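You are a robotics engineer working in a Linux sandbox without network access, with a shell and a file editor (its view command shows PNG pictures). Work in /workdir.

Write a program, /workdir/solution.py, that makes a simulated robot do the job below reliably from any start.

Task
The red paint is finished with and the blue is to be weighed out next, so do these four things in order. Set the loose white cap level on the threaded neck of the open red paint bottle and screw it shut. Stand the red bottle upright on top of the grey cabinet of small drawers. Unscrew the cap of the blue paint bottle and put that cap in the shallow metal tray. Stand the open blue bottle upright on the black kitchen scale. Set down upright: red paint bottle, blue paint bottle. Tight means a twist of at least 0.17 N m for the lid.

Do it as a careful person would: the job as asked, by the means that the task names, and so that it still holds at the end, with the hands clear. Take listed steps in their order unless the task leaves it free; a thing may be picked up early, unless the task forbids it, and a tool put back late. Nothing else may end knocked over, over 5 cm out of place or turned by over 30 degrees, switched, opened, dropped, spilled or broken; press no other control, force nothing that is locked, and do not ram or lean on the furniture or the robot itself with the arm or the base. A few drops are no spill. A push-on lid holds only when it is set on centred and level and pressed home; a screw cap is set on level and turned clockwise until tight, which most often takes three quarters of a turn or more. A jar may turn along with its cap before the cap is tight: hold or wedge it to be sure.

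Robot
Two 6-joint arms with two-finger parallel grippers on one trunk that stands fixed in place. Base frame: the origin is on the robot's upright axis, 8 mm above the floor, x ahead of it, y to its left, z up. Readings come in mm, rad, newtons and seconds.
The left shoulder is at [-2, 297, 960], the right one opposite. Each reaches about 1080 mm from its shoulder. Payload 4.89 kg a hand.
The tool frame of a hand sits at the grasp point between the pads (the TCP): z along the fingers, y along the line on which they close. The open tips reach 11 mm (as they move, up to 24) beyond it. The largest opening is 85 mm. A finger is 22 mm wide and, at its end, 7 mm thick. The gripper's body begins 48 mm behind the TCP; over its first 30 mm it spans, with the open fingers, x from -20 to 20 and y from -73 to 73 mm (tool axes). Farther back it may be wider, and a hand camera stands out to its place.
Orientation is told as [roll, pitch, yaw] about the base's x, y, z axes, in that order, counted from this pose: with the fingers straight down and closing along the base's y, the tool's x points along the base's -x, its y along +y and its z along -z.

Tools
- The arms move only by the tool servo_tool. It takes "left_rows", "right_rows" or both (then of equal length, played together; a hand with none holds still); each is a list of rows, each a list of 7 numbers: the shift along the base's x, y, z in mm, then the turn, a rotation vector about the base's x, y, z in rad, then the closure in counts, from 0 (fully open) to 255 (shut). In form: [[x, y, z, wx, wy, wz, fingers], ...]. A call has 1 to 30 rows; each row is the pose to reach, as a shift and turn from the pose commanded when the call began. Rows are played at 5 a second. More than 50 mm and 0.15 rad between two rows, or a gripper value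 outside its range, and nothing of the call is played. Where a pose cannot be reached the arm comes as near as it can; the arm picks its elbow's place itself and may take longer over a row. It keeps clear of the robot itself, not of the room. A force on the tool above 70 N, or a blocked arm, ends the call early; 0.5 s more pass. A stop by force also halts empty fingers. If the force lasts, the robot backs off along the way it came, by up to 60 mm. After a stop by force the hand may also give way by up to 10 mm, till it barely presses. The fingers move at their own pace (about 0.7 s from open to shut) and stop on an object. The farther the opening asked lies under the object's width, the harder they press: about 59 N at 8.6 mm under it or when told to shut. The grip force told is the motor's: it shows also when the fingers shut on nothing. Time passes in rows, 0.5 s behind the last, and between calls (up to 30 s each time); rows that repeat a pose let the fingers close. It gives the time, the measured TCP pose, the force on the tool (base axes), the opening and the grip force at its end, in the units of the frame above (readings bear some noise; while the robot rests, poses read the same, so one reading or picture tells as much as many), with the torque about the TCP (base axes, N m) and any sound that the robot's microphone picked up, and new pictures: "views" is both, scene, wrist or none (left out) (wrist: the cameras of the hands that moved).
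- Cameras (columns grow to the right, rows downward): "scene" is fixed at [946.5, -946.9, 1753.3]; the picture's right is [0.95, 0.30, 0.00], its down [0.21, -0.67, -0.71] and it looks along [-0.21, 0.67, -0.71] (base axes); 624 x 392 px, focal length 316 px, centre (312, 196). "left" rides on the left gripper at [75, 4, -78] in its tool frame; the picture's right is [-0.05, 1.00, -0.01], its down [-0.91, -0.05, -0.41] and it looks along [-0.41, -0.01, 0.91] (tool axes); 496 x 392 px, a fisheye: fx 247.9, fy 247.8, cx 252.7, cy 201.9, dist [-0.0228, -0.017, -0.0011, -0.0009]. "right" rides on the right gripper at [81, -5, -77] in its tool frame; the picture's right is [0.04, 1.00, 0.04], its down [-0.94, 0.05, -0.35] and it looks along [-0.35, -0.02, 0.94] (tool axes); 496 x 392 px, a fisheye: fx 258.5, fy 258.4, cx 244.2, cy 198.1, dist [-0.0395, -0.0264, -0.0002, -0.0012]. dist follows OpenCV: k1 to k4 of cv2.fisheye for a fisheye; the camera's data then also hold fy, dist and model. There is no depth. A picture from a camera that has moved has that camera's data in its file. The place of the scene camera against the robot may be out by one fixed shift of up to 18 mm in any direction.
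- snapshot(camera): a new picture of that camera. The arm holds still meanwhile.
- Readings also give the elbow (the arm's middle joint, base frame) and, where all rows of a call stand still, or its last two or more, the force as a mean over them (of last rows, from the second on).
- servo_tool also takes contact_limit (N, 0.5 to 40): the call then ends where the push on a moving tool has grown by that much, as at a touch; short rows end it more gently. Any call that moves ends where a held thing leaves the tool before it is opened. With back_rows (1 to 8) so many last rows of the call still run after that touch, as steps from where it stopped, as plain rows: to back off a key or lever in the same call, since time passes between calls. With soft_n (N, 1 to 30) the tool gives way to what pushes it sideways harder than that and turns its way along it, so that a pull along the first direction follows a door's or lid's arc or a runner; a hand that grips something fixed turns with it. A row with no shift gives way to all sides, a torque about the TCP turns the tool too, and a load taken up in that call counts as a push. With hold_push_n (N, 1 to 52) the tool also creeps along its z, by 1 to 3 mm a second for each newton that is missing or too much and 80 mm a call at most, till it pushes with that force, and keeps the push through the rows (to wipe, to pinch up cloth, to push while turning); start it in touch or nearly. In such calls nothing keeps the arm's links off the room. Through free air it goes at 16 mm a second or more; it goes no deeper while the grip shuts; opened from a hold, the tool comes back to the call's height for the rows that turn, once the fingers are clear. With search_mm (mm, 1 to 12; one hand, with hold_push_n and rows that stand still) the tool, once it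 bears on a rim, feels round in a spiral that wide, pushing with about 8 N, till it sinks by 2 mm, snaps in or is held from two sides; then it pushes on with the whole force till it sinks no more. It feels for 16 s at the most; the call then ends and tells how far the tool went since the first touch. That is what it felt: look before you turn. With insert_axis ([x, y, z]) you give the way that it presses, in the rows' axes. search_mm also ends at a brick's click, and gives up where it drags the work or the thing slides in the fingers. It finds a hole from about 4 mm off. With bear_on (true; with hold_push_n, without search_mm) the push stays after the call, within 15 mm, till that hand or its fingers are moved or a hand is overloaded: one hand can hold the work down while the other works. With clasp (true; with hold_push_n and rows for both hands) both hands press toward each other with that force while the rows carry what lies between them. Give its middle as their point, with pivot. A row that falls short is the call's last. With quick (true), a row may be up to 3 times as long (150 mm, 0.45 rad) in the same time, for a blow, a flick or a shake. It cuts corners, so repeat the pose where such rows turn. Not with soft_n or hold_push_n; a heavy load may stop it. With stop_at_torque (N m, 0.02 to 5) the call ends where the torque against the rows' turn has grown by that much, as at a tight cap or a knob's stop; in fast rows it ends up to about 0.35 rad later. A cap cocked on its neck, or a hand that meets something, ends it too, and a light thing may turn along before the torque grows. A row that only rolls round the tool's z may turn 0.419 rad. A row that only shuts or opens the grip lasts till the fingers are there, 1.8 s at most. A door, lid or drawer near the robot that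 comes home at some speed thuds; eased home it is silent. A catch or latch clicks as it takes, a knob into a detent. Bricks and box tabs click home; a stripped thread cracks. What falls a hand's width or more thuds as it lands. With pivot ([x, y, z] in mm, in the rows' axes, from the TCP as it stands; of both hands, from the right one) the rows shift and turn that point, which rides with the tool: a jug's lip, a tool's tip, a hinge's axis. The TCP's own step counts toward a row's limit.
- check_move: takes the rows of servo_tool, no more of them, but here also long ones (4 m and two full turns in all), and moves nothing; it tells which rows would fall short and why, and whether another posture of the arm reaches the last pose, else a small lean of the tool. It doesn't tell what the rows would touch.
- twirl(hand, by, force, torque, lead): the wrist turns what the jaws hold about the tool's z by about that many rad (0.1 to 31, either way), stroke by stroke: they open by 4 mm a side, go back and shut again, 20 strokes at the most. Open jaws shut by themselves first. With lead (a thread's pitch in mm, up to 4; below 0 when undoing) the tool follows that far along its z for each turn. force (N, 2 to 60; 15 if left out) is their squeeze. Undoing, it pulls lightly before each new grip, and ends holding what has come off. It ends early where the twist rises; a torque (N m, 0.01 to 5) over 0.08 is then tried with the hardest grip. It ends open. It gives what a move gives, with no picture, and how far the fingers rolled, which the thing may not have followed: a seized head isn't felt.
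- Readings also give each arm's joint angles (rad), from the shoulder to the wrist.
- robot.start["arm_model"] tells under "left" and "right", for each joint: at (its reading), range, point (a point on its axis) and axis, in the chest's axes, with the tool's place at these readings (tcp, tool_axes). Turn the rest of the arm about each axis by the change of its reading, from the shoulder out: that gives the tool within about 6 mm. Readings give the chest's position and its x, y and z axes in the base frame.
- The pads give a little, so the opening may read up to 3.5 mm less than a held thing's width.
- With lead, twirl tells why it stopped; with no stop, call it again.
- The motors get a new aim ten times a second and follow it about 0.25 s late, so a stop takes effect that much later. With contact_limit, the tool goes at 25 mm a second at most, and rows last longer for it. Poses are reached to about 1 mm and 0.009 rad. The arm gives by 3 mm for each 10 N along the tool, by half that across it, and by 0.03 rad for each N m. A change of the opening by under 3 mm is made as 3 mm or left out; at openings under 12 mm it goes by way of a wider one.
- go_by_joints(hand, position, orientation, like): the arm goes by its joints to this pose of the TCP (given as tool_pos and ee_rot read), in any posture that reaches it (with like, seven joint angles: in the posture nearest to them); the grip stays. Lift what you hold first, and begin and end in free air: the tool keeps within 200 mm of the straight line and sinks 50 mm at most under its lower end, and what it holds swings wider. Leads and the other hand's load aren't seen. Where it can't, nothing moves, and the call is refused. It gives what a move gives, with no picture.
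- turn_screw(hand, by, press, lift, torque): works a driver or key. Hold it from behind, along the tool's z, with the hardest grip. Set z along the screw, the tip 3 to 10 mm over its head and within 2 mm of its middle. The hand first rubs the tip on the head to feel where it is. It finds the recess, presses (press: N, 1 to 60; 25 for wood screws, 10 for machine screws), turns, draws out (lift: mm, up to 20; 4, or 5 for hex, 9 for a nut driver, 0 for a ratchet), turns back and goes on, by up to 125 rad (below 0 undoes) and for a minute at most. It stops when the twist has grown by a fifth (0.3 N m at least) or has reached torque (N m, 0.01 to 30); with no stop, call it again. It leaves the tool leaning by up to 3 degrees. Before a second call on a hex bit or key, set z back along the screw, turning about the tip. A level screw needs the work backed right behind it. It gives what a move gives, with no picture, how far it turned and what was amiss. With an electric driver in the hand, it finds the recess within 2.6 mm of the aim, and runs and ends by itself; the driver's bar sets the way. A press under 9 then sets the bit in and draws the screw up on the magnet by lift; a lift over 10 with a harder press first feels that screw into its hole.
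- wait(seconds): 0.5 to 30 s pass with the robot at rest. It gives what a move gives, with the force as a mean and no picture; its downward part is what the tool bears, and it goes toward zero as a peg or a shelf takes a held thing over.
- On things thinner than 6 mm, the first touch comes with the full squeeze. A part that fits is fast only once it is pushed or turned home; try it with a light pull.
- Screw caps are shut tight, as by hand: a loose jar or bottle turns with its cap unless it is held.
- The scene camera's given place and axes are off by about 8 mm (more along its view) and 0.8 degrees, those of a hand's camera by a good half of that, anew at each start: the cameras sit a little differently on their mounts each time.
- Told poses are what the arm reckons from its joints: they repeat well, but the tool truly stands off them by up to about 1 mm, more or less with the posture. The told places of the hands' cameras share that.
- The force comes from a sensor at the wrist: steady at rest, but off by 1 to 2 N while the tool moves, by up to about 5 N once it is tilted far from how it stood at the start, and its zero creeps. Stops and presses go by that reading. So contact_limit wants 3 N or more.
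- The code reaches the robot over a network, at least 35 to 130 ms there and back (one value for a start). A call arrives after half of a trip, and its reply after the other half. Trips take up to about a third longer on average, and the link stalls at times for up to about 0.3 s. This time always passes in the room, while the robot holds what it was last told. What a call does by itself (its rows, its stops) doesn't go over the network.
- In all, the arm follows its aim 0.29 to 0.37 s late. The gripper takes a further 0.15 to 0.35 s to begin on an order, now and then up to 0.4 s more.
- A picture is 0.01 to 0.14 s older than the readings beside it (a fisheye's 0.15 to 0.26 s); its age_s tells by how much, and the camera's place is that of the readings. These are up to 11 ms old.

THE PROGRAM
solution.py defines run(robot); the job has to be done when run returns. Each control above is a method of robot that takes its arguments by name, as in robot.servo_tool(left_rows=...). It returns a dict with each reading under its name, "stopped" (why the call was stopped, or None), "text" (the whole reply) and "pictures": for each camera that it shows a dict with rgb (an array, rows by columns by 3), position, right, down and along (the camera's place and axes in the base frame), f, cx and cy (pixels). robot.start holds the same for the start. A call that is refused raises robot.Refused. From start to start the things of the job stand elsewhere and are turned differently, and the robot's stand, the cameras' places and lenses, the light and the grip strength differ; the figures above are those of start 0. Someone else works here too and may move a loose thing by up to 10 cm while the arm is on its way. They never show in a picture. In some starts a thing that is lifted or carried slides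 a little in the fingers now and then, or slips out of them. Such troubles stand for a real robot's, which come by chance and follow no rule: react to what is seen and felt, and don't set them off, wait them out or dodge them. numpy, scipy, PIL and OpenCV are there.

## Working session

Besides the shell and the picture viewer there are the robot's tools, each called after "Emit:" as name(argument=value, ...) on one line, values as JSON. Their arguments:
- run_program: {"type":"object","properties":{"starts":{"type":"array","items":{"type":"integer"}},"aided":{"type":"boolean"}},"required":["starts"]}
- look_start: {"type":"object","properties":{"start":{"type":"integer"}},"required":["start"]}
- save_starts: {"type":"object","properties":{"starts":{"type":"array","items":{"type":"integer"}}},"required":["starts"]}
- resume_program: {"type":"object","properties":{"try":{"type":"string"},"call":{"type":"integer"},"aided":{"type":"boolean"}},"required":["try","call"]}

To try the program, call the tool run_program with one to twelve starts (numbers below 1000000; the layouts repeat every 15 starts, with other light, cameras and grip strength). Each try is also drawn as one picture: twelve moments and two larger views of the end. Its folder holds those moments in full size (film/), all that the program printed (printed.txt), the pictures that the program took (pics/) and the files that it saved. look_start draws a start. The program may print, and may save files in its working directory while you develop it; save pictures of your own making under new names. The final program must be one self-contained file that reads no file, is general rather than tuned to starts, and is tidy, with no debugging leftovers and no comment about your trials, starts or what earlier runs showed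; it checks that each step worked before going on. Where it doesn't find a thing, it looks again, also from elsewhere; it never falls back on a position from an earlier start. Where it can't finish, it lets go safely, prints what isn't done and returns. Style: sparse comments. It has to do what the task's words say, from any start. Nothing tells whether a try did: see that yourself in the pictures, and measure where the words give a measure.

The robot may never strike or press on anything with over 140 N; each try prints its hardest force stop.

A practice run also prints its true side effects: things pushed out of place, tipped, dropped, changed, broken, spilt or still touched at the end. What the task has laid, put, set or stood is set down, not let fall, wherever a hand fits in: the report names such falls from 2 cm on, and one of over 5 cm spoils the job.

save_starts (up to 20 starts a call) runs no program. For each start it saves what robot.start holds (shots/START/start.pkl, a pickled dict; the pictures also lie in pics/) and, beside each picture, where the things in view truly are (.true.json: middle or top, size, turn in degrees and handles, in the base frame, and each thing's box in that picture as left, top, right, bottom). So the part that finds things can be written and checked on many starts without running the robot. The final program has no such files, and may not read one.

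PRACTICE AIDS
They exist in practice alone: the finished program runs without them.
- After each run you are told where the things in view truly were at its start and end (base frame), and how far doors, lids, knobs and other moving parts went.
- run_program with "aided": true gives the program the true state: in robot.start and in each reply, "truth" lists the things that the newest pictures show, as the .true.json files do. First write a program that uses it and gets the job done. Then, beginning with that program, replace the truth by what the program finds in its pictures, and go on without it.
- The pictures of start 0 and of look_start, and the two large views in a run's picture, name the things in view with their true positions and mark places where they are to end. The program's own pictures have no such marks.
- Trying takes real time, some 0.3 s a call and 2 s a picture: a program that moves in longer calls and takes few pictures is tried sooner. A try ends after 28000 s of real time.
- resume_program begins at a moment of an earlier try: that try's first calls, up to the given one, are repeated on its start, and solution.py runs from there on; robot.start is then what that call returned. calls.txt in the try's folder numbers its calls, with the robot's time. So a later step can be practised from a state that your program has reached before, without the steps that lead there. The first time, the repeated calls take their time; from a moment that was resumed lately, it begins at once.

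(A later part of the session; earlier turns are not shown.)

Emit:
run_program(starts=[1,2,3,4,6,7,8,9,10,11,13,14], aided=true)

```text
start 1: the program ran to its end; ended at 52 s after 21 calls; force stops 0; side effects: none; picture: runs/009_start1/film.png
truly, at the start (base frame, mm): red paint bottle middle [597.0, -38.0, 850.0], turned -108.0 degrees; small parts cabinet top top [738.0, 84.0, 1101.0], turned -44.0 degrees; blue paint bottle middle [998.0, -240.0, 850.0], turned -113.0 degrees; scrap tray middle [1122.0, -471.0, 812.0], turned -122.0 degrees; kitchen scale pan top [927.0, -346.0, 819.0], turned 36.0 degrees; top left small parts cabinet drawer middle [629.0, 181.0, 1049.0], slid to 0.0 (shut 0.0, open 125.0); model brick middle [676.0, 75.0, 1036.0], turned 144.0 degrees; top second small parts cabinet drawer middle [700.0, 114.0, 1049.0], slid to 0.0 (shut 0.0, open 125.0); second left small parts cabinet drawer middle [629.0, 181.0, 976.0], slid to -0.0 (shut 0.0, open 125.0)
truly, at the end (base frame, mm): red paint bottle middle [597.0, -38.0, 850.0], turned -108.0 degrees; small parts cabinet top top [738.0, 84.0, 1101.0], turned -44.0 degrees; blue paint bottle middle [998.0, -240.0, 850.0], turned -113.0 degrees; scrap tray middle [1122.0, -471.0, 812.0], turned -122.0 degrees; kitchen scale pan top [927.0, -346.0, 819.0], turned 36.0 degrees; lid middle [510.0, -51.0, 809.0], turned 84.0 degrees; model brick middle [676.0, 75.0, 1036.0], turned 144.0 degrees; model brick middle [746.0, 8.0, 963.0], turned 123.0 degrees; rubble stone middle [647.0, 104.0, 819.0], turned 171.0 degrees; rubble stone middle [605.0, 141.0, 819.0], turned 55.0 degrees; second second small parts cabinet drawer middle [700.0, 114.0, 976.0],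 slid to 0.0 (shut 0.0, open 125.0); third second small parts cabinet drawer middle [700.0, 114.0, 903.0], slid to 0.0 (shut 0.0, open 125.0); second left small parts cabinet drawer middle [629.0, 181.0, 976.0], slid to -0.0 (shut 0.0, open 125.0); third left small parts cabinet drawer middle [629.0, 181.0, 903.0], slid to 0.0 (shut 0.0, open 125.0); rubble stone middle [703.0, 80.0, 819.0], turned 77.0 degrees; model brick middle [764.0, 41.0, 963.0], turned 148.0 degrees
truly, parts that move: top left small parts cabinet drawer slides from 0 (shut) to 125 (open) mm: 0 at the start, 0 to 0 on the way, 0 at the end; top second small parts cabinet drawer slides from 0 (shut) to 125 (open) mm: 0 at the start, 0 to 0 on the way, 0 at the end; second left small parts cabinet drawer slides from 0 (shut) to 125 (open) mm: -0 at the start, -0 to -0 on the way, -0 at the end; top third small parts cabinet drawer slides from 0 (shut) to 125 (open) mm: 0 at the start, 0 to 0 on the way, 0 at the end; second second small parts cabinet drawer slides from 0 (shut) to 125 (open) mm: 0 at the start, 0 to 0 on the way, 0 at the end; second third small parts cabinet drawer slides from 0 (shut) to 125 (open) mm: 0 at the start, 0 to 0 on the way, 0 at the end; top right small parts cabinet drawer slides from 0 (shut) to 125 (open) mm: 0 at the start, 0 to 0 on the way, 0 at the end; third second small parts cabinet drawer slides from 0 (shut) to 125 (open) mm: 0 at the start, 0 to 0 on the way, 0 at the end

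start 2: the program ran to its end; ended at 54 s after 23 calls; force stops 0; side effects: none; picture: runs/009_start2/film.png
truly, at the start (base frame, mm): red paint bottle middle [403.0, -474.0, 855.0], turned 40.0 degrees; small parts cabinet top top [637.0, -396.0, 1106.0], turned -85.0 degrees; blue paint bottle middle [517.0, -383.0, 855.0], turned -140.0 degrees; scrap tray middle [548.0, -990.0, 817.0], turned -162.0 degrees; kitchen scale pan top [498.0, -718.0, 824.0], turned -14.0 degrees; model brick middle [584.0, -362.0, 1040.0], turned 103.0 degrees; top third small parts cabinet drawer middle [637.0, -445.0, 1053.0], slid to 0.0 (shut 0.0, open 125.0); top second small parts cabinet drawer middle [627.0, -348.0, 1053.0], slid to 0.0 (shut 0.0, open 125.0); top right small parts cabinet drawer middle [646.0, -542.0, 1053.0], slid to 0.0 (shut 0.0, open 125.0); top left small parts cabinet drawer middle [618.0, -252.0, 1053.0], slid to 0.0 (shut 0.0, open 125.0); model brick middle [592.0, -478.0, 967.0], turned 106.0 degrees; second third small parts cabinet drawer middle [637.0, -445.0, 980.0], slid to 0.0 (shut 0.0, open 125.0); second second small parts cabinet drawer middle [627.0, -348.0, 980.0], slid to 0.0 (shut 0.0, open 125.0)
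truly, at the end (base frame, mm): red paint bottle middle [403.0, -474.0, 855.0], turned 40.0 degrees; small parts cabinet top top [637.0, -396.0, 1106.0], turned -85.0 degrees; blue paint bottle middle [517.0, -383.0, 855.0], turned -140.0 degrees; scrap tray middle [548.0, -990.0, 817.0], turned -162.0 degrees; kitchen scale pan top [498.0, -718.0, 824.0], turned -14.0 degrees; lid middle [381.0, -342.0, 814.0], turned 5.0 degrees; lid middle [517.0, -383.0, 899.0], turned -140.0 degrees; model brick middle [584.0, -362.0, 1040.0], turned 103.0 degrees; rubble stone middle [574.0, -265.0, 823.0], turned 14.0 degrees; second second small parts cabinet drawer middle [627.0, -348.0, 980.0], slid to 0.0 (shut 0.0, open 125.0); rubble stone middle [594.0, -325.0, 823.0], turned 18.0 degrees; third second small parts cabinet drawer middle [627.0, -348.0, 907.0], slid to 0.0 (shut 0.0, open 125.0); second left small parts cabinet drawer middle [618.0, -252.0, 980.0], slid to -0.0 (shut 0.0, open 125.0); third left small parts cabinet drawer middle [618.0, -252.0, 907.0], slid to 0.0 (shut 0.0, open 125.0); top second small parts cabinet drawer middle [627.0, -348.0, 1053.0], slid to 0.0 (shut 0.0, open 125.0); top left small parts cabinet drawer middle [618.0, -252.0, 1053.0], slid to 0.0 (shut 0.0, open 125.0)
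truly, parts that move: top third small parts cabinet drawer slides from 0 (shut) to 125 (open) mm: 0 at the start, 0 to 0 on the way, 0 at the end; top second small parts cabinet drawer slides from 0 (shut) to 125 (open) mm: 0 at the start, 0 to 0 on the way, 0 at the end; top right small parts cabinet drawer slides from 0 (shut) to 125 (open) mm: 0 at the start, 0 to 0 on the way, 0 at the end; top left small parts cabinet drawer slides from 0 (shut) to 125 (open) mm: 0 at the start, 0 to 0 on the way, 0 at the end; second third small parts cabinet drawer slides from 0 (shut) to 125 (open) mm: 0 at the start, 0 to 0 on the way, 0 at the end; second second small parts cabinet drawer slides from 0 (shut) to 125 (open) mm: 0 at the start, 0 to 0 on the way, 0 at the end; second left small parts cabinet drawer slides from 0 (shut) to 125 (open) mm: -0 at the start, -0 to -0 on the way, -0 at the end; third second small parts cabinet drawer slides from 0 (shut) to 125 (open) mm: 0 at the start, 0 to 0 on the way, 0 at the end

start 3: the program ran to its end; ended at 52 s after 22 calls; force stops 0; side effects: none; picture: runs/009_start3/film.png
truly, at the start (base frame, mm): red paint bottle middle [706.0, -243.0, 843.0], turned 35.0 degrees; small parts cabinet top top [777.0, 77.0, 1094.0], turned -46.0 degrees; blue paint bottle middle [701.0, -29.0, 843.0], turned 100.0 degrees; scrap tray middle [1028.0, -526.0, 805.0], turned 174.0 degrees; kitchen scale pan top [871.0, -344.0, 812.0], turned 51.0 degrees; top left small parts cabinet drawer middle [673.0, 179.0, 1041.0], slid to 0.0 (shut 0.0, open 125.0); model brick middle [727.0, 58.0, 1028.0], turned 137.0 degrees; top second small parts cabinet drawer middle [740.0, 109.0, 1041.0], slid to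 0.0 (shut 0.0, open 125.0); second left small parts cabinet drawer middle [673.0, 179.0, 968.0], slid to -0.0 (shut 0.0, open 125.0)
truly, at the end (base frame, mm): red paint bottle middle [706.0, -243.0, 843.0], turned 35.0 degrees; small parts cabinet top top [777.0, 77.0, 1094.0], turned -46.0 degrees; blue paint bottle middle [701.0, -29.0, 843.0], turned 100.0 degrees; scrap tray middle [1028.0, -526.0, 805.0], turned 174.0 degrees; kitchen scale pan top [871.0, -344.0, 812.0], turned 51.0 degrees; lid middle [540.0, -54.0, 802.0], turned 24.0 degrees; lid middle [701.0, -29.0, 887.0], turned 100.0 degrees; model brick middle [727.0, 58.0, 1028.0], turned 137.0 degrees; rubble stone middle [646.0, 141.0, 811.0], turned 53.0 degrees; second second small parts cabinet drawer middle [740.0, 109.0, 968.0], slid to 0.0 (shut 0.0, open 125.0); rubble stone middle [697.0, 109.0, 811.0], turned 62.0 degrees; third second small parts cabinet drawer middle [740.0, 109.0, 895.0], slid to 0.0 (shut 0.0, open 125.0); model brick middle [781.0, 50.0, 955.0], turned 133.0 degrees; second left small parts cabinet drawer middle [673.0, 179.0, 968.0], slid to -0.0 (shut 0.0, open 125.0); third left small parts cabinet drawer middle [673.0, 179.0, 895.0], slid to 0.0 (shut 0.0, open 125.0); top second small parts cabinet drawer middle [740.0, 109.0, 1041.0], slid to 0.0 (shut 0.0, open 125.0)
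truly, parts that move: top left small parts cabinet drawer slides from 0 (shut) to 125 (open) mm: 0 at the start, 0 to 0 on the way, 0 at the end; top second small parts cabinet drawer slides from 0 (shut) to 125 (open) mm: 0 at the start, 0 to 0 on the way, 0 at the end; second left small parts cabinet drawer slides from 0 (shut) to 125 (open) mm: -0 at the start, -0 to -0 on the way, -0 at the end; top third small parts cabinet drawer slides from 0 (shut) to 125 (open) mm: 0 at the start, 0 to 0 on the way, 0 at the end; second second small parts cabinet drawer slides from 0 (shut) to 125 (open) mm: 0 at the start, 0 to 0 on the way, 0 at the end; second third small parts cabinet drawer slides from 0 (shut) to 125 (open) mm: 0 at the start, 0 to 0 on the way, 0 at the end; top right small parts cabinet drawer slides from 0 (shut) to 125 (open) mm: 0 at the start, 0 to 0 on the way, 0 at the end; third second small parts cabinet drawer slides from 0 (shut) to 125 (open) mm: 0 at the start, 0 to 0 on the way, 0 at the end

start 4: the program ran to its end; ended at 56 s after 23 calls; force stops 0; side effects: none; picture: runs/009_start4/film.png
truly, at the start (base frame, mm): red paint bottle middle [651.0, -259.0, 846.0], turned 7.0 degrees; small parts cabinet top top [761.0, -9.0, 1097.0], turned -50.0 degrees; blue paint bottle middle [745.0, -294.0, 846.0], turned -69.0 degrees; scrap tray middle [1002.0, -655.0, 808.0], turned 39.0 degrees; kitchen scale pan top [844.0, -416.0, 815.0], turned 36.0 degrees; top left small parts cabinet drawer middle [665.0, 100.0, 1045.0], slid to 0.0 (shut 0.0, open 125.0)
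truly, at the end (base frame, mm): red paint bottle middle [651.0, -259.0, 846.0], turned 7.0 degrees; small parts cabinet top top [761.0, -9.0, 1097.0], turned -50.0 degrees; blue paint bottle middle [745.0, -294.0, 846.0], turned -69.0 degrees; scrap tray middle [1002.0, -655.0, 808.0], turned 39.0 degrees; kitchen scale pan top [844.0, -416.0, 815.0], turned 36.0 degrees; lid middle [519.0, -118.0, 805.0], turned 52.0 degrees; rubble stone middle [678.0, -4.0, 815.0], turned 52.0 degrees; rubble stone middle [635.0, 64.0, 815.0], turned 49.0 degrees; second second small parts cabinet drawer middle [726.0, 26.0, 972.0], slid to 0.0 (shut 0.0, open 125.0); third second small parts cabinet drawer middle [726.0, 26.0, 899.0], slid to 0.0 (shut 0.0, open 125.0); second left small parts cabinet drawer middle [665.0, 100.0, 972.0], slid to -0.0 (shut 0.0, open 125.0); third left small parts cabinet drawer middle [665.0, 100.0, 899.0], slid to 0.0 (shut 0.0, open 125.0); top second small parts cabinet drawer middle [726.0, 26.0, 1045.0], slid to 0.0 (shut 0.0, open 125.0); second third small parts cabinet drawer middle [788.0, -49.0, 972.0], slid to 0.0 (shut 0.0, open 125.0); bottom second small parts cabinet drawer middle [726.0, 26.0, 826.0], slid to 0.0 (shut 0.0, open 125.0); third third small parts cabinet drawer middle [788.0, -49.0, 899.0], slid to 0.0 (shut 0.0, open 125.0)
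truly, parts that move: top left small parts cabinet drawer slides from 0 (shut) to 125 (open) mm: 0 at the start, 0 to 0 on the way, 0 at the end; top second small parts cabinet drawer slides from 0 (shut) to 125 (open) mm: 0 at the start, 0 to 0 on the way, 0 at the end; top third small parts cabinet drawer slides from 0 (shut) to 125 (open) mm: 0 at the start, 0 to 0 on the way, 0 at the end; second second small parts cabinet drawer slides from 0 (shut) to 125 (open) mm: 0 at the start, 0 to 0 on the way, 0 at the end; second left small parts cabinet drawer slides from 0 (shut) to 125 (open) mm: -0 at the start, -0 to -0 on the way, -0 at the end; second third small parts cabinet drawer slides from 0 (shut) to 125 (open) mm: 0 at the start, 0 to 0 on the way, 0 at the end; top right small parts cabinet drawer slides from 0 (shut) to 125 (open) mm: 0 at the start, 0 to 0 on the way, 0 at the end; third second small parts cabinet drawer slides from 0 (shut) to 125 (open) mm: 0 at the start, 0 to 0 on the way, 0 at the end

start 6: the program ran to its end; ended at 48 s after 21 calls; force stops 0; side effects: none; picture: runs/009_start6/film.png
truly, at the start (base frame, mm): red paint bottle middle [679.0, -131.0, 842.0], turned -111.0 degrees; small parts cabinet top top [712.0, 145.0, 1093.0], turned -44.0 degrees; blue paint bottle middle [597.0, -113.0, 842.0], turned -140.0 degrees; scrap tray middle [1061.0, -503.0, 804.0], turned -140.0 degrees; kitchen scale pan top [867.0, -297.0, 811.0], turned 38.0 degrees; top left small parts cabinet drawer middle [603.0, 242.0, 1041.0], slid to 0.0 (shut 0.0, open 125.0); top second small parts cabinet drawer middle [673.0, 175.0, 1041.0], slid to 0.0 (shut 0.0, open 125.0); second left small parts cabinet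 drawer middle [603.0, 242.0, 968.0], slid to -0.0 (shut 0.0, open 125.0)
truly, at the end (base frame, mm): red paint bottle middle [679.0, -131.0, 842.0], turned -111.0 degrees; small parts cabinet top top [712.0, 145.0, 1093.0], turned -44.0 degrees; blue paint bottle middle [597.0, -113.0, 842.0], turned -140.0 degrees; scrap tray middle [1061.0, -503.0, 804.0], turned -140.0 degrees; kitchen scale pan top [867.0, -297.0, 811.0], turned 38.0 degrees; lid middle [478.0, 21.0, 801.0], turned 9.0 degrees; lid middle [597.0, -113.0, 887.0], turned -140.0 degrees; rubble stone middle [637.0, 144.0, 811.0], turned 36.0 degrees; rubble stone middle [578.0, 203.0, 811.0], turned 55.0 degrees; model brick middle [707.0, 111.0, 955.0], turned -177.0 degrees; second second small parts cabinet drawer middle [673.0, 175.0, 968.0], slid to 0.0 (shut 0.0, open 125.0); third second small parts cabinet drawer middle [673.0, 175.0, 895.0], slid to 0.0 (shut 0.0, open 125.0); second left small parts cabinet drawer middle [603.0, 242.0, 968.0], slid to -0.0 (shut 0.0, open 125.0); third left small parts cabinet drawer middle [603.0, 242.0, 895.0], slid to 0.0 (shut 0.0, open 125.0); top second small parts cabinet drawer middle [673.0, 175.0, 1041.0], slid to 0.0 (shut 0.0, open 125.0); top left small parts cabinet drawer middle [603.0, 242.0, 1041.0], slid to 0.0 (shut 0.0, open 125.0)
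truly, parts that move: top left small parts cabinet drawer slides from 0 (shut) to 125 (open) mm: 0 at the start, 0 to 0 on the way, 0 at the end; top second small parts cabinet drawer slides from 0 (shut) to 125 (open) mm: 0 at the start, 0 to 0 on the way, 0 at the end; second left small parts cabinet drawer slides from 0 (shut) to 125 (open) mm: -0 at the start, -0 to -0 on the way, -0 at the end; top third small parts cabinet drawer slides from 0 (shut) to 125 (open) mm: 0 at the start, 0 to 0 on the way, 0 at the end; second second small parts cabinet drawer slides from 0 (shut) to 125 (open) mm: 0 at the start, 0 to 0 on the way, 0 at the end; second third small parts cabinet drawer slides from 0 (shut) to 125 (open) mm: 0 at the start, 0 to 0 on the way, 0 at the end; top right small parts cabinet drawer slides from 0 (shut) to 125 (open) mm: 0 at the start, 0 to 0 on the way, 0 at the end; third second small parts cabinet drawer slides from 0 (shut) to 125 (open) mm: 0 at the start, 0 to 0 on the way, 0 at the end

start 7: the program ran to its end; ended at 53 s after 22 calls; force stops 0; side effects: none; picture: runs/009_start7/film.png
truly, at the start (base frame, mm): red paint bottle middle [468.0, -276.0, 853.0], turned -176.0 degrees; small parts cabinet top top [668.0, -400.0, 1104.0], turned -88.0 degrees; blue paint bottle middle [501.0, -359.0, 853.0], turned 138.0 degrees; scrap tray middle [482.0, -1073.0, 815.0], turned -131.0 degrees; kitchen scale pan top [489.0, -717.0, 822.0], turned 9.0 degrees; model brick middle [617.0, -363.0, 1038.0], turned 100.0 degrees; top left small parts cabinet drawer middle [658.0, -255.0, 1051.0], slid to 0.0 (shut 0.0, open 125.0); top third small parts cabinet drawer middle [664.0, -449.0, 1051.0],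 slid to 0.0 (shut 0.0, open 125.0); top second small parts cabinet drawer middle [661.0, -352.0, 1051.0], slid to 0.0 (shut 0.0, open 125.0); top right small parts cabinet drawer middle [667.0, -546.0, 1051.0], slid to 0.0 (shut 0.0, open 125.0)
truly, at the end (base frame, mm): red paint bottle middle [468.0, -276.0, 853.0], turned -176.0 degrees; small parts cabinet top top [668.0, -400.0, 1104.0], turned -88.0 degrees; blue paint bottle middle [501.0, -359.0, 853.0], turned 138.0 degrees; scrap tray middle [482.0, -1073.0, 815.0], turned -131.0 degrees; kitchen scale pan top [489.0, -717.0, 822.0], turned 9.0 degrees; lid middle [501.0, -359.0, 897.0], turned 138.0 degrees; lid middle [400.0, -331.0, 812.0], turned -41.0 degrees; model brick middle [617.0, -363.0, 1038.0], turned 100.0 degrees; second second small parts cabinet drawer middle [661.0, -352.0, 978.0], slid to 0.0 (shut 0.0, open 125.0); third second small parts cabinet drawer middle [661.0, -352.0, 905.0], slid to 0.0 (shut 0.0, open 125.0); model brick middle [624.0, -479.0, 965.0], turned 45.0 degrees; second left small parts cabinet drawer middle [658.0, -255.0, 978.0], slid to -0.0 (shut 0.0, open 125.0); third left small parts cabinet drawer middle [658.0, -255.0, 905.0], slid to 0.0 (shut 0.0, open 125.0); rubble stone middle [620.0, -232.0, 821.0], turned 50.0 degrees; top second small parts cabinet drawer middle [661.0, -352.0, 1051.0], slid to 0.0 (shut 0.0, open 125.0); top left small parts cabinet drawer middle [658.0, -255.0, 1051.0], slid to 0.0 (shut 0.0, open 125.0)
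truly, parts that move: top left small parts cabinet drawer slides from 0 (shut) to 125 (open) mm: 0 at the start, 0 to 0 on the way, 0 at the end; top third small parts cabinet drawer slides from 0 (shut) to 125 (open) mm: 0 at the start, 0 to 0 on the way, 0 at the end; top second small parts cabinet drawer slides from 0 (shut) to 125 (open) mm: 0 at the start, 0 to 0 on the way, 0 at the end; top right small parts cabinet drawer slides from 0 (shut) to 125 (open) mm: 0 at the start, 0 to 0 on the way, 0 at the end; second second small parts cabinet drawer slides from 0 (shut) to 125 (open) mm: 0 at the start, 0 to 0 on the way, 0 at the end; second left small parts cabinet drawer slides from 0 (shut) to 125 (open) mm: -0 at the start, -0 to -0 on the way, -0 at the end; second third small parts cabinet drawer slides from 0 (shut) to 125 (open) mm: 0 at the start, 0 to 0 on the way, 0 at the end; third second small parts cabinet drawer slides from 0 (shut) to 125 (open) mm: 0 at the start, 0 to 0 on the way, 0 at the end

start 8: the program ran to its end; ended at 55 s after 22 calls; force stops 0; side effects: none; picture: runs/009_start8/film.png
truly, at the start (base frame, mm): red paint bottle middle [580.0, -272.0, 842.0], turned -49.0 degrees; small parts cabinet top top [718.0, 25.0, 1093.0], turned -51.0 degrees; blue paint bottle middle [652.0, -138.0, 842.0], turned -11.0 degrees; scrap tray middle [1006.0, -557.0, 804.0], turned 12.0 degrees; kitchen scale pan top [770.0, -393.0, 811.0], turned 54.0 degrees; top left small parts cabinet drawer middle [623.0, 135.0, 1041.0], slid to 0.0 (shut 0.0, open 125.0); model brick middle [655.0, 24.0, 1028.0], turned 137.0 degrees; top second small parts cabinet drawer middle [684.0, 60.0, 1041.0], slid to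 0.0 (shut 0.0, open 125.0); model brick middle [692.0, 43.0, 1028.0], turned 155.0 degrees; second left small parts cabinet drawer middle [623.0, 135.0, 968.0], slid to -0.0 (shut 0.0, open 125.0)
truly, at the end (base frame, mm): red paint bottle middle [580.0, -272.0, 842.0], turned -49.0 degrees; small parts cabinet top top [718.0, 25.0, 1093.0], turned -51.0 degrees; blue paint bottle middle [652.0, -138.0, 842.0], turned -11.0 degrees; scrap tray middle [1006.0, -557.0, 804.0], turned 12.0 degrees; kitchen scale pan top [770.0, -393.0, 811.0], turned 54.0 degrees; lid middle [457.0, -84.0, 801.0], turned 66.0 degrees; lid middle [652.0, -138.0, 887.0], turned -11.0 degrees; rubble stone middle [593.0, 99.0, 811.0], turned 48.0 degrees; second second small parts cabinet drawer middle [684.0, 60.0, 968.0], slid to 0.0 (shut 0.0, open 125.0); third second small parts cabinet drawer middle [684.0, 60.0, 895.0], slid to 0.0 (shut 0.0, open 125.0); second left small parts cabinet drawer middle [623.0, 135.0, 968.0], slid to -0.0 (shut 0.0, open 125.0); third left small parts cabinet drawer middle [623.0, 135.0, 895.0], slid to 0.0 (shut 0.0, open 125.0); top second small parts cabinet drawer middle [684.0, 60.0, 1041.0], slid to 0.0 (shut 0.0, open 125.0); rubble stone middle [663.0, 76.0, 811.0], turned 110.0 degrees; top left small parts cabinet drawer middle [623.0, 135.0, 1041.0], slid to 0.0 (shut 0.0, open 125.0); bottom second small parts cabinet drawer middle [684.0, 60.0, 822.0], slid to 0.0 (shut 0.0, open 125.0)
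truly, parts that move: top left small parts cabinet drawer slides from 0 (shut) to 125 (open) mm: 0 at the start, 0 to 0 on the way, 0 at the end; top second small parts cabinet drawer slides from 0 (shut) to 125 (open) mm: 0 at the start, 0 to 0 on the way, 0 at the end; second left small parts cabinet drawer slides from 0 (shut) to 125 (open) mm: -0 at the start, -0 to -0 on the way, -0 at the end; top third small parts cabinet drawer slides from 0 (shut) to 125 (open) mm: 0 at the start, 0 to 0 on the way, 0 at the end; second second small parts cabinet drawer slides from 0 (shut) to 125 (open) mm: 0 at the start, 0 to 0 on the way, 0 at the end; second third small parts cabinet drawer slides from 0 (shut) to 125 (open) mm: 0 at the start, 0 to 0 on the way, 0 at the end; top right small parts cabinet drawer slides from 0 (shut) to 125 (open) mm: 0 at the start, 0 to 0 on the way, 0 at the end; third second small parts cabinet drawer slides from 0 (shut) to 125 (open) mm: 0 at the start, 0 to 0 on the way, 0 at the end

start 9: the program ran to its end; ended at 52 s after 22 calls; force stops 0; side effects: none; picture: runs/009_start9/film.png
truly, at the start (base frame, mm): red paint bottle middle [832.0, -234.0, 855.0], turned -127.0 degrees; small parts cabinet top top [796.0, 48.0, 1106.0], turned -48.0 degrees; blue paint bottle middle [668.0, -102.0, 855.0], turned -57.0 degrees; scrap tray middle [1133.0, -535.0, 817.0], turned -58.0 degrees; kitchen scale pan top [911.0, -401.0, 824.0], turned 53.0 degrees; top left small parts cabinet drawer middle [695.0, 153.0, 1054.0], slid to 0.0 (shut 0.0, open 125.0)
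truly, at the end (base frame, mm): red paint bottle middle [832.0, -234.0, 855.0], turned -127.0 degrees; small parts cabinet top top [796.0, 48.0, 1106.0], turned -48.0 degrees; blue paint bottle middle [668.0, -102.0, 855.0], turned -57.0 degrees; scrap tray middle [1133.0, -535.0, 817.0], turned -58.0 degrees; kitchen scale pan top [911.0, -401.0, 824.0], turned 53.0 degrees; lid middle [668.0, -102.0, 900.0], turned -57.0 degrees; lid middle [561.0, -64.0, 814.0], turned -17.0 degrees; rubble stone middle [718.0, 57.0, 824.0], turned 77.0 degrees; rubble stone middle [667.0, 115.0, 824.0], turned 51.0 degrees; second second small parts cabinet drawer middle [760.0, 81.0, 981.0], slid to 0.0 (shut 0.0, open 125.0); third second small parts cabinet drawer middle [760.0, 81.0, 908.0], slid to 0.0 (shut 0.0, open 125.0); second left small parts cabinet drawer middle [695.0, 153.0, 981.0], slid to -0.0 (shut 0.0, open 125.0); third left small parts cabinet drawer middle [695.0, 153.0, 908.0], slid to 0.0 (shut 0.0, open 125.0); rubble stone middle [757.0, 55.0, 824.0], turned 127.0 degrees; top second small parts cabinet drawer middle [760.0, 81.0, 1054.0], slid to 0.0 (shut 0.0, open 125.0); bottom second small parts cabinet drawer middle [760.0, 81.0, 835.0], slid to 0.0 (shut 0.0, open 125.0)
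truly, parts that move: top left small parts cabinet drawer slides from 0 (shut) to 125 (open) mm: 0 at the start, 0 to 0 on the way, 0 at the end; top second small parts cabinet drawer slides from 0 (shut) to 125 (open) mm: 0 at the start, 0 to 0 on the way, 0 at the end; top third small parts cabinet drawer slides from 0 (shut) to 125 (open) mm: 0 at the start, 0 to 0 on the way, 0 at the end; second second small parts cabinet drawer slides from 0 (shut) to 125 (open) mm: 0 at the start, 0 to 0 on the way, 0 at the end; second left small parts cabinet drawer slides from 0 (shut) to 125 (open) mm: -0 at the start, -0 to -0 on the way, -0 at the end; second third small parts cabinet drawer slides from 0 (shut) to 125 (open) mm: 0 at the start, 0 to 0 on the way, 0 at the end; top right small parts cabinet drawer slides from 0 (shut) to 125 (open) mm: 0 at the start, 0 to 0 on the way, 0 at the end; third second small parts cabinet drawer slides from 0 (shut) to 125 (open) mm: 0 at the start, 0 to 0 on the way, 0 at the end

start 10: the program ran to its end; ended at 56 s after 23 calls; force stops 0; side effects: none; picture: runs/009_start10/film.png
truly, at the start (base frame, mm): red paint bottle middle [482.0, -224.0, 845.0], turned -78.0 degrees; small parts cabinet top top [656.0, -392.0, 1096.0], turned -86.0 degrees; blue paint bottle middle [445.0, -395.0, 845.0], turned -94.0 degrees; scrap tray middle [599.0, -964.0, 807.0], turned -161.0 degrees; kitchen scale pan top [495.0, -683.0, 814.0], turned 3.0 degrees; top left small parts cabinet drawer middle [639.0, -247.0, 1043.0], slid to 0.0 (shut 0.0, open 125.0)
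truly, at the end (base frame, mm): red paint bottle middle [482.0, -224.0, 845.0], turned -78.0 degrees; small parts cabinet top top [656.0, -392.0, 1096.0], turned -86.0 degrees; blue paint bottle middle [445.0, -395.0, 845.0], turned -94.0 degrees; scrap tray middle [599.0, -964.0, 807.0], turned -161.0 degrees; kitchen scale pan top [495.0, -683.0, 814.0], turned 3.0 degrees; lid middle [445.0, -395.0, 889.0], turned -94.0 degrees; lid middle [388.0, -341.0, 804.0], turned -37.0 degrees; model brick middle [604.0, -357.0, 1030.0], turned 102.0 degrees; rubble stone middle [598.0, -337.0, 813.0], turned -11.0 degrees; model brick middle [611.0, -453.0, 957.0], turned 81.0 degrees; rubble stone middle [596.0, -272.0, 813.0], turned 3.0 degrees; second second small parts cabinet drawer middle [647.0, -344.0, 970.0], slid to 0.0 (shut 0.0, open 125.0); third second small parts cabinet drawer middle [647.0, -344.0, 897.0], slid to 0.0 (shut 0.0, open 125.0); second left small parts cabinet drawer middle [639.0, -247.0, 970.0], slid to -0.0 (shut 0.0, open 125.0); third left small parts cabinet drawer middle [639.0, -247.0, 897.0], slid to 0.0 (shut 0.0, open 125.0); top second small parts cabinet drawer middle [647.0, -344.0, 1043.0], slid to 0.0 (shut 0.0, open 125.0)
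truly, parts that move: top left small parts cabinet drawer slides from 0 (shut) to 125 (open) mm: 0 at the start, 0 to 0 on the way, 0 at the end; top second small parts cabinet drawer slides from 0 (shut) to 125 (open) mm: 0 at the start, 0 to 0 on the way, 0 at the end; top third small parts cabinet drawer slides from 0 (shut) to 125 (open) mm: 0 at the start, 0 to 0 on the way, 0 at the end; second second small parts cabinet drawer slides from 0 (shut) to 125 (open) mm: 0 at the start, 0 to 0 on the way, 0 at the end; second left small parts cabinet drawer slides from 0 (shut) to 125 (open) mm: -0 at the start, -0 to -0 on the way, -0 at the end; second third small parts cabinet drawer slides from 0 (shut) to 125 (open) mm: 0 at the start, 0 to 0 on the way, 0 at the end; top right small parts cabinet drawer slides from 0 (shut) to 125 (open) mm: 0 at the start, 0 to 0 on the way, 0 at the end; third second small parts cabinet drawer slides from 0 (shut) to 125 (open) mm: 0 at the start, 0 to 0 on the way, 0 at the end

start 11: the program ran to its end; ended at 47 s after 21 calls; force stops 0; side effects: none; picture: runs/009_start11/film.png
truly, at the start (base frame, mm): red paint bottle middle [724.0, -126.0, 848.0], turned -21.0 degrees; small parts cabinet top top [737.0, 109.0, 1099.0], turned -49.0 degrees; blue paint bottle middle [734.0, -201.0, 848.0], turned -150.0 degrees; scrap tray middle [1074.0, -409.0, 810.0], turned 34.0 degrees; kitchen scale pan top [844.0, -346.0, 817.0], turned 29.0 degrees; top left small parts cabinet drawer middle [638.0, 215.0, 1047.0], slid to 0.0 (shut 0.0, open 125.0); model brick middle [691.0, 97.0, 1033.0], turned 144.0 degrees; top second small parts cabinet drawer middle [702.0, 142.0, 1047.0], slid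 to 0.0 (shut 0.0, open 125.0)
truly, at the end (base frame, mm): red paint bottle middle [724.0, -126.0, 848.0], turned -21.0 degrees; small parts cabinet top top [737.0, 109.0, 1099.0], turned -49.0 degrees; blue paint bottle middle [734.0, -201.0, 848.0], turned -150.0 degrees; scrap tray middle [1074.0, -409.0, 810.0], turned 34.0 degrees; kitchen scale pan top [844.0, -346.0, 817.0], turned 29.0 degrees; lid middle [479.0, -6.0, 807.0], turned 62.0 degrees; rubble stone middle [674.0, 106.0, 816.0], turned 59.0 degrees; rubble stone middle [609.0, 178.0, 816.0], turned 50.0 degrees; second second small parts cabinet drawer middle [702.0, 142.0, 974.0], slid to 0.0 (shut 0.0, open 125.0); third second small parts cabinet drawer middle [702.0, 142.0, 901.0], slid to 0.0 (shut 0.0, open 125.0); second left small parts cabinet drawer middle [638.0, 215.0, 974.0], slid to -0.0 (shut 0.0, open 125.0); third left small parts cabinet drawer middle [638.0, 215.0, 901.0], slid to 0.0 (shut 0.0, open 125.0); top second small parts cabinet drawer middle [702.0, 142.0, 1047.0], slid to 0.0 (shut 0.0, open 125.0); top left small parts cabinet drawer middle [638.0, 215.0, 1047.0], slid to 0.0 (shut 0.0, open 125.0); bottom second small parts cabinet drawer middle [702.0, 142.0, 828.0], slid to 0.0 (shut 0.0, open 125.0); rubble stone middle [708.0, 122.0, 816.0], turned 137.0 degrees
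truly, parts that move: top left small parts cabinet drawer slides from 0 (shut) to 125 (open) mm: 0 at the start, 0 to 0 on the way, 0 at the end; top second small parts cabinet drawer slides from 0 (shut) to 125 (open) mm: 0 at the start, 0 to 0 on the way, 0 at the end; top third small parts cabinet drawer slides from 0 (shut) to 125 (open) mm: 0 at the start, 0 to 0 on the way, 0 at the end; second second small parts cabinet drawer slides from 0 (shut) to 125 (open) mm: 0 at the start, 0 to 0 on the way, 0 at the end; second left small parts cabinet drawer slides from 0 (shut) to 125 (open) mm: -0 at the start, -0 to -0 on the way, -0 at the end; second third small parts cabinet drawer slides from 0 (shut) to 125 (open) mm: 0 at the start, 0 to 0 on the way, 0 at the end; top right small parts cabinet drawer slides from 0 (shut) to 125 (open) mm: 0 at the start, 0 to 0 on the way, 0 at the end; third second small parts cabinet drawer slides from 0 (shut) to 125 (open) mm: 0 at the start, 0 to 0 on the way, 0 at the end

start 13: the program ran to its end; ended at 53 s after 22 calls; force stops 0; side effects: none; picture: runs/009_start13/film.png
truly, at the start (base frame, mm): red paint bottle middle [530.0, -540.0, 856.0], turned 115.0 degrees; small parts cabinet top top [649.0, -458.0, 1107.0], turned -90.0 degrees; blue paint bottle middle [464.0, -374.0, 856.0], turned -51.0 degrees; scrap tray middle [508.0, -1086.0, 818.0], turned -96.0 degrees; kitchen scale pan top [429.0, -733.0, 825.0], turned -14.0 degrees
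truly, at the end (base frame, mm): red paint bottle middle [530.0, -540.0, 856.0], turned 115.0 degrees; small parts cabinet top top [649.0, -458.0, 1107.0], turned -90.0 degrees; blue paint bottle middle [464.0, -374.0, 856.0], turned -51.0 degrees; scrap tray middle [508.0, -1086.0, 818.0], turned -96.0 degrees; kitchen scale pan top [429.0, -733.0, 825.0], turned -14.0 degrees; lid middle [464.0, -374.0, 900.0], turned -51.0 degrees; lid middle [385.0, -368.0, 815.0], turned -35.0 degrees; model brick middle [599.0, -419.0, 1042.0], turned 98.0 degrees; rubble stone middle [597.0, -322.0, 825.0], turned 9.0 degrees; rubble stone middle [599.0, -419.0, 825.0], turned 18.0 degrees; rubble stone middle [608.0, -379.0, 825.0], turned 129.0 degrees; model brick middle [600.0, -516.0, 969.0], turned 77.0 degrees; second second small parts cabinet drawer middle [644.0, -409.0, 982.0], slid to 0.0 (shut 0.0, open 125.0); second left small parts cabinet drawer middle [643.0, -312.0, 982.0], slid to -0.0 (shut 0.0, open 125.0); third second small parts cabinet drawer middle [644.0, -409.0, 909.0], slid to 0.0 (shut 0.0, open 125.0); third left small parts cabinet drawer middle [643.0, -312.0, 909.0], slid to 0.0 (shut 0.0, open 125.0)
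truly, parts that move: top second small parts cabinet drawer slides from 0 (shut) to 125 (open) mm: 0 at the start, 0 to 0 on the way, 0 at the end; top left small parts cabinet drawer slides from 0 (shut) to 125 (open) mm: 0 at the start, 0 to 0 on the way, 0 at the end; top third small parts cabinet drawer slides from 0 (shut) to 125 (open) mm: 0 at the start, 0 to 0 on the way, 0 at the end; second second small parts cabinet drawer slides from 0 (shut) to 125 (open) mm: 0 at the start, 0 to 0 on the way, 0 at the end; second left small parts cabinet drawer slides from 0 (shut) to 125 (open) mm: -0 at the start, -0 to -0 on the way, -0 at the end; second third small parts cabinet drawer slides from 0 (shut) to 125 (open) mm: 0 at the start, 0 to 0 on the way, 0 at the end; top right small parts cabinet drawer slides from 0 (shut) to 125 (open) mm: 0 at the start, 0 to 0 on the way, 0 at the end; third second small parts cabinet drawer slides from 0 (shut) to 125 (open) mm: 0 at the start, 0 to 0 on the way, 0 at the end

start 14: the program ran to its end; ended at 55 s after 22 calls; force stops 0; side effects: none; picture: runs/009_start14/film.png
truly, at the start (base frame, mm): red paint bottle middle [638.0, -231.0, 850.0], turned -94.0 degrees; small parts cabinet top top [720.0, 39.0, 1101.0], turned -51.0 degrees; blue paint bottle middle [684.0, -102.0, 850.0], turned 46.0 degrees; scrap tray middle [1036.0, -586.0, 812.0], turned 18.0 degrees; kitchen scale pan top [766.0, -335.0, 819.0], turned 22.0 degrees; top left small parts cabinet drawer middle [624.0, 148.0, 1049.0], slid to 0.0 (shut 0.0, open 125.0); model brick middle [657.0, 37.0, 1036.0], turned 137.0 degrees; top second small parts cabinet drawer middle [685.0, 73.0, 1049.0], slid to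 0.0 (shut 0.0, open 125.0); model brick middle [679.0, 67.0, 1036.0], turned 162.0 degrees; second left small parts cabinet drawer middle [624.0, 148.0, 976.0], slid to -0.0 (shut 0.0, open 125.0); second second small parts cabinet drawer middle [685.0, 73.0, 976.0], slid to 0.0 (shut 0.0, open 125.0); top third small parts cabinet drawer middle [747.0, -2.0, 1049.0], slid to 0.0 (shut 0.0, open 125.0)
truly, at the end (base frame, mm): red paint bottle middle [638.0, -231.0, 850.0], turned -94.0 degrees; small parts cabinet top top [720.0, 39.0, 1101.0], turned -51.0 degrees; blue paint bottle middle [684.0, -102.0, 850.0], turned 46.0 degrees; scrap tray middle [1036.0, -586.0, 812.0], turned 18.0 degrees; kitchen scale pan top [766.0, -335.0, 819.0], turned 22.0 degrees; lid middle [459.0, -66.0, 809.0], turned 31.0 degrees; lid middle [684.0, -102.0, 895.0], turned 46.0 degrees; model brick middle [657.0, 37.0, 1036.0], turned 137.0 degrees; rubble stone middle [628.0, 64.0, 819.0], turned 76.0 degrees; rubble stone middle [594.0, 111.0, 819.0], turned 48.0 degrees; second second small parts cabinet drawer middle [685.0, 73.0, 976.0], slid to 0.0 (shut 0.0, open 125.0); third second small parts cabinet drawer middle [685.0, 73.0, 903.0], slid to 0.0 (shut 0.0, open 125.0); second left small parts cabinet drawer middle [624.0, 148.0, 976.0], slid to -0.0 (shut 0.0, open 125.0); model brick middle [729.0, -46.0, 963.0], turned 129.0 degrees; third left small parts cabinet drawer middle [624.0, 148.0, 903.0], slid to 0.0 (shut 0.0, open 125.0); top second small parts cabinet drawer middle [685.0, 73.0, 1049.0], slid to 0.0 (shut 0.0, open 125.0)
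truly, parts that move: top left small parts cabinet drawer slides from 0 (shut) to 125 (open) mm: 0 at the start, 0 to 0 on the way, 0 at the end; top second small parts cabinet drawer slides from 0 (shut) to 125 (open) mm: 0 at the start, 0 to 0 on the way, 0 at the end; second left small parts cabinet drawer slides from 0 (shut) to 125 (open) mm: -0 at the start, -0 to -0 on the way, -0 at the end; second second small parts cabinet drawer slides from 0 (shut) to 125 (open) mm: 0 at the start, 0 to 0 on the way, 0 at the end; top third small parts cabinet drawer slides from 0 (shut) to 125 (open) mm: 0 at the start, 0 to 0 on the way, 0 at the end; second third small parts cabinet drawer slides from 0 (shut) to 125 (open) mm: 0 at the start, 0 to 0 on the way, 0 at the end; top right small parts cabinet drawer slides from 0 (shut) to 125 (open) mm: 0 at the start, 0 to 0 on the way, 0 at the end; third second small parts cabinet drawer slides from 0 (shut) to 125 (open) mm: 0 at the start, 0 to 0 on the way, 0 at the end
```

```bash
cd /workdir && ls -la . src dev && cat build.sh
```

```text
.:
total 68
drwxr-xr-x 10 agent agent  4096 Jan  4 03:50 .
drwxr-xr-x 22 root  root   4096 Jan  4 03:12 ..
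drwxr-xr-x  2 agent agent  4096 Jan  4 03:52 __pycache__
-rwxr-xr-x  1 agent agent   272 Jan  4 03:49 build.sh
drwxr-xr-x  2 agent agent  4096 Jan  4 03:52 dev
drwxr-xr-x  2 agent agent  4096 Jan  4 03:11 pics
drwxr-xr-x 22 agent agent  4096 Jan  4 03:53 runs
drwxr-xr-x 22 agent agent  4096 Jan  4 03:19 shots
-rw-r--r--  1 agent agent 20071 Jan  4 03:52 solution.py
drwxr-xr-x  2 agent agent  4096 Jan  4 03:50 src
drwxr-xr-x  3 agent agent  4096 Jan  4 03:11 start0
drwxr-xr-x  2 agent agent  4096 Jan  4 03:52 tmp

dev:
total 52
drwxr-xr-x  2 agent agent 4096 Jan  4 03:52 .
drwxr-xr-x 10 agent agent 4096 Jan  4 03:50 ..
-rw-r--r--  1 agent agent 2232 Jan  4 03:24 base.py
-rw-r--r--  1 agent agent 2405 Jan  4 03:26 cam.py
-rw-r--r--  1 agent agent 3261 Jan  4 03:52 collect.py
-rw-r--r--  1 agent agent 1628 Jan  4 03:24 e1.py
-rw-r--r--  1 agent agent 1881 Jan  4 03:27 e2.py
-rw-r--r--  1 agent agent 1588 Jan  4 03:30 e3.py
-rw-r--r--  1 agent agent 1614 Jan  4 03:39 e4.py
-rw-r--r--  1 agent agent 1323 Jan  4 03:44 e5.py
-rw-r--r--  1 agent agent  484 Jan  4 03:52 fake.py
-rw-r--r--  1 agent agent 2851 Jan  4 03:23 kin.py
-rw-r--r--  1 agent agent  427 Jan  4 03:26 mont.py

src:
total 28
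drwxr-xr-x  2 agent agent  4096 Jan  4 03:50 .
drwxr-xr-x 10 agent agent  4096 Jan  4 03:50 ..
-rw-r--r--  1 agent agent  2559 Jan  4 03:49 10_head.py
-rw-r--r--  1 agent agent 14247 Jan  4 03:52 20_arm.py
#!/bin/bash
cd /workdir
python3 - "$@" <<'PY'
import glob, sys
parts = [open(f).read().strip("\n") for f in sorted(glob.glob("src/*.py")) + sys.argv[1:]]
open("solution.py", "w").write("\n\n\n".join(parts) + "\n")
PY
python3 -m py_compile solution.py && wc -l solution.py
```

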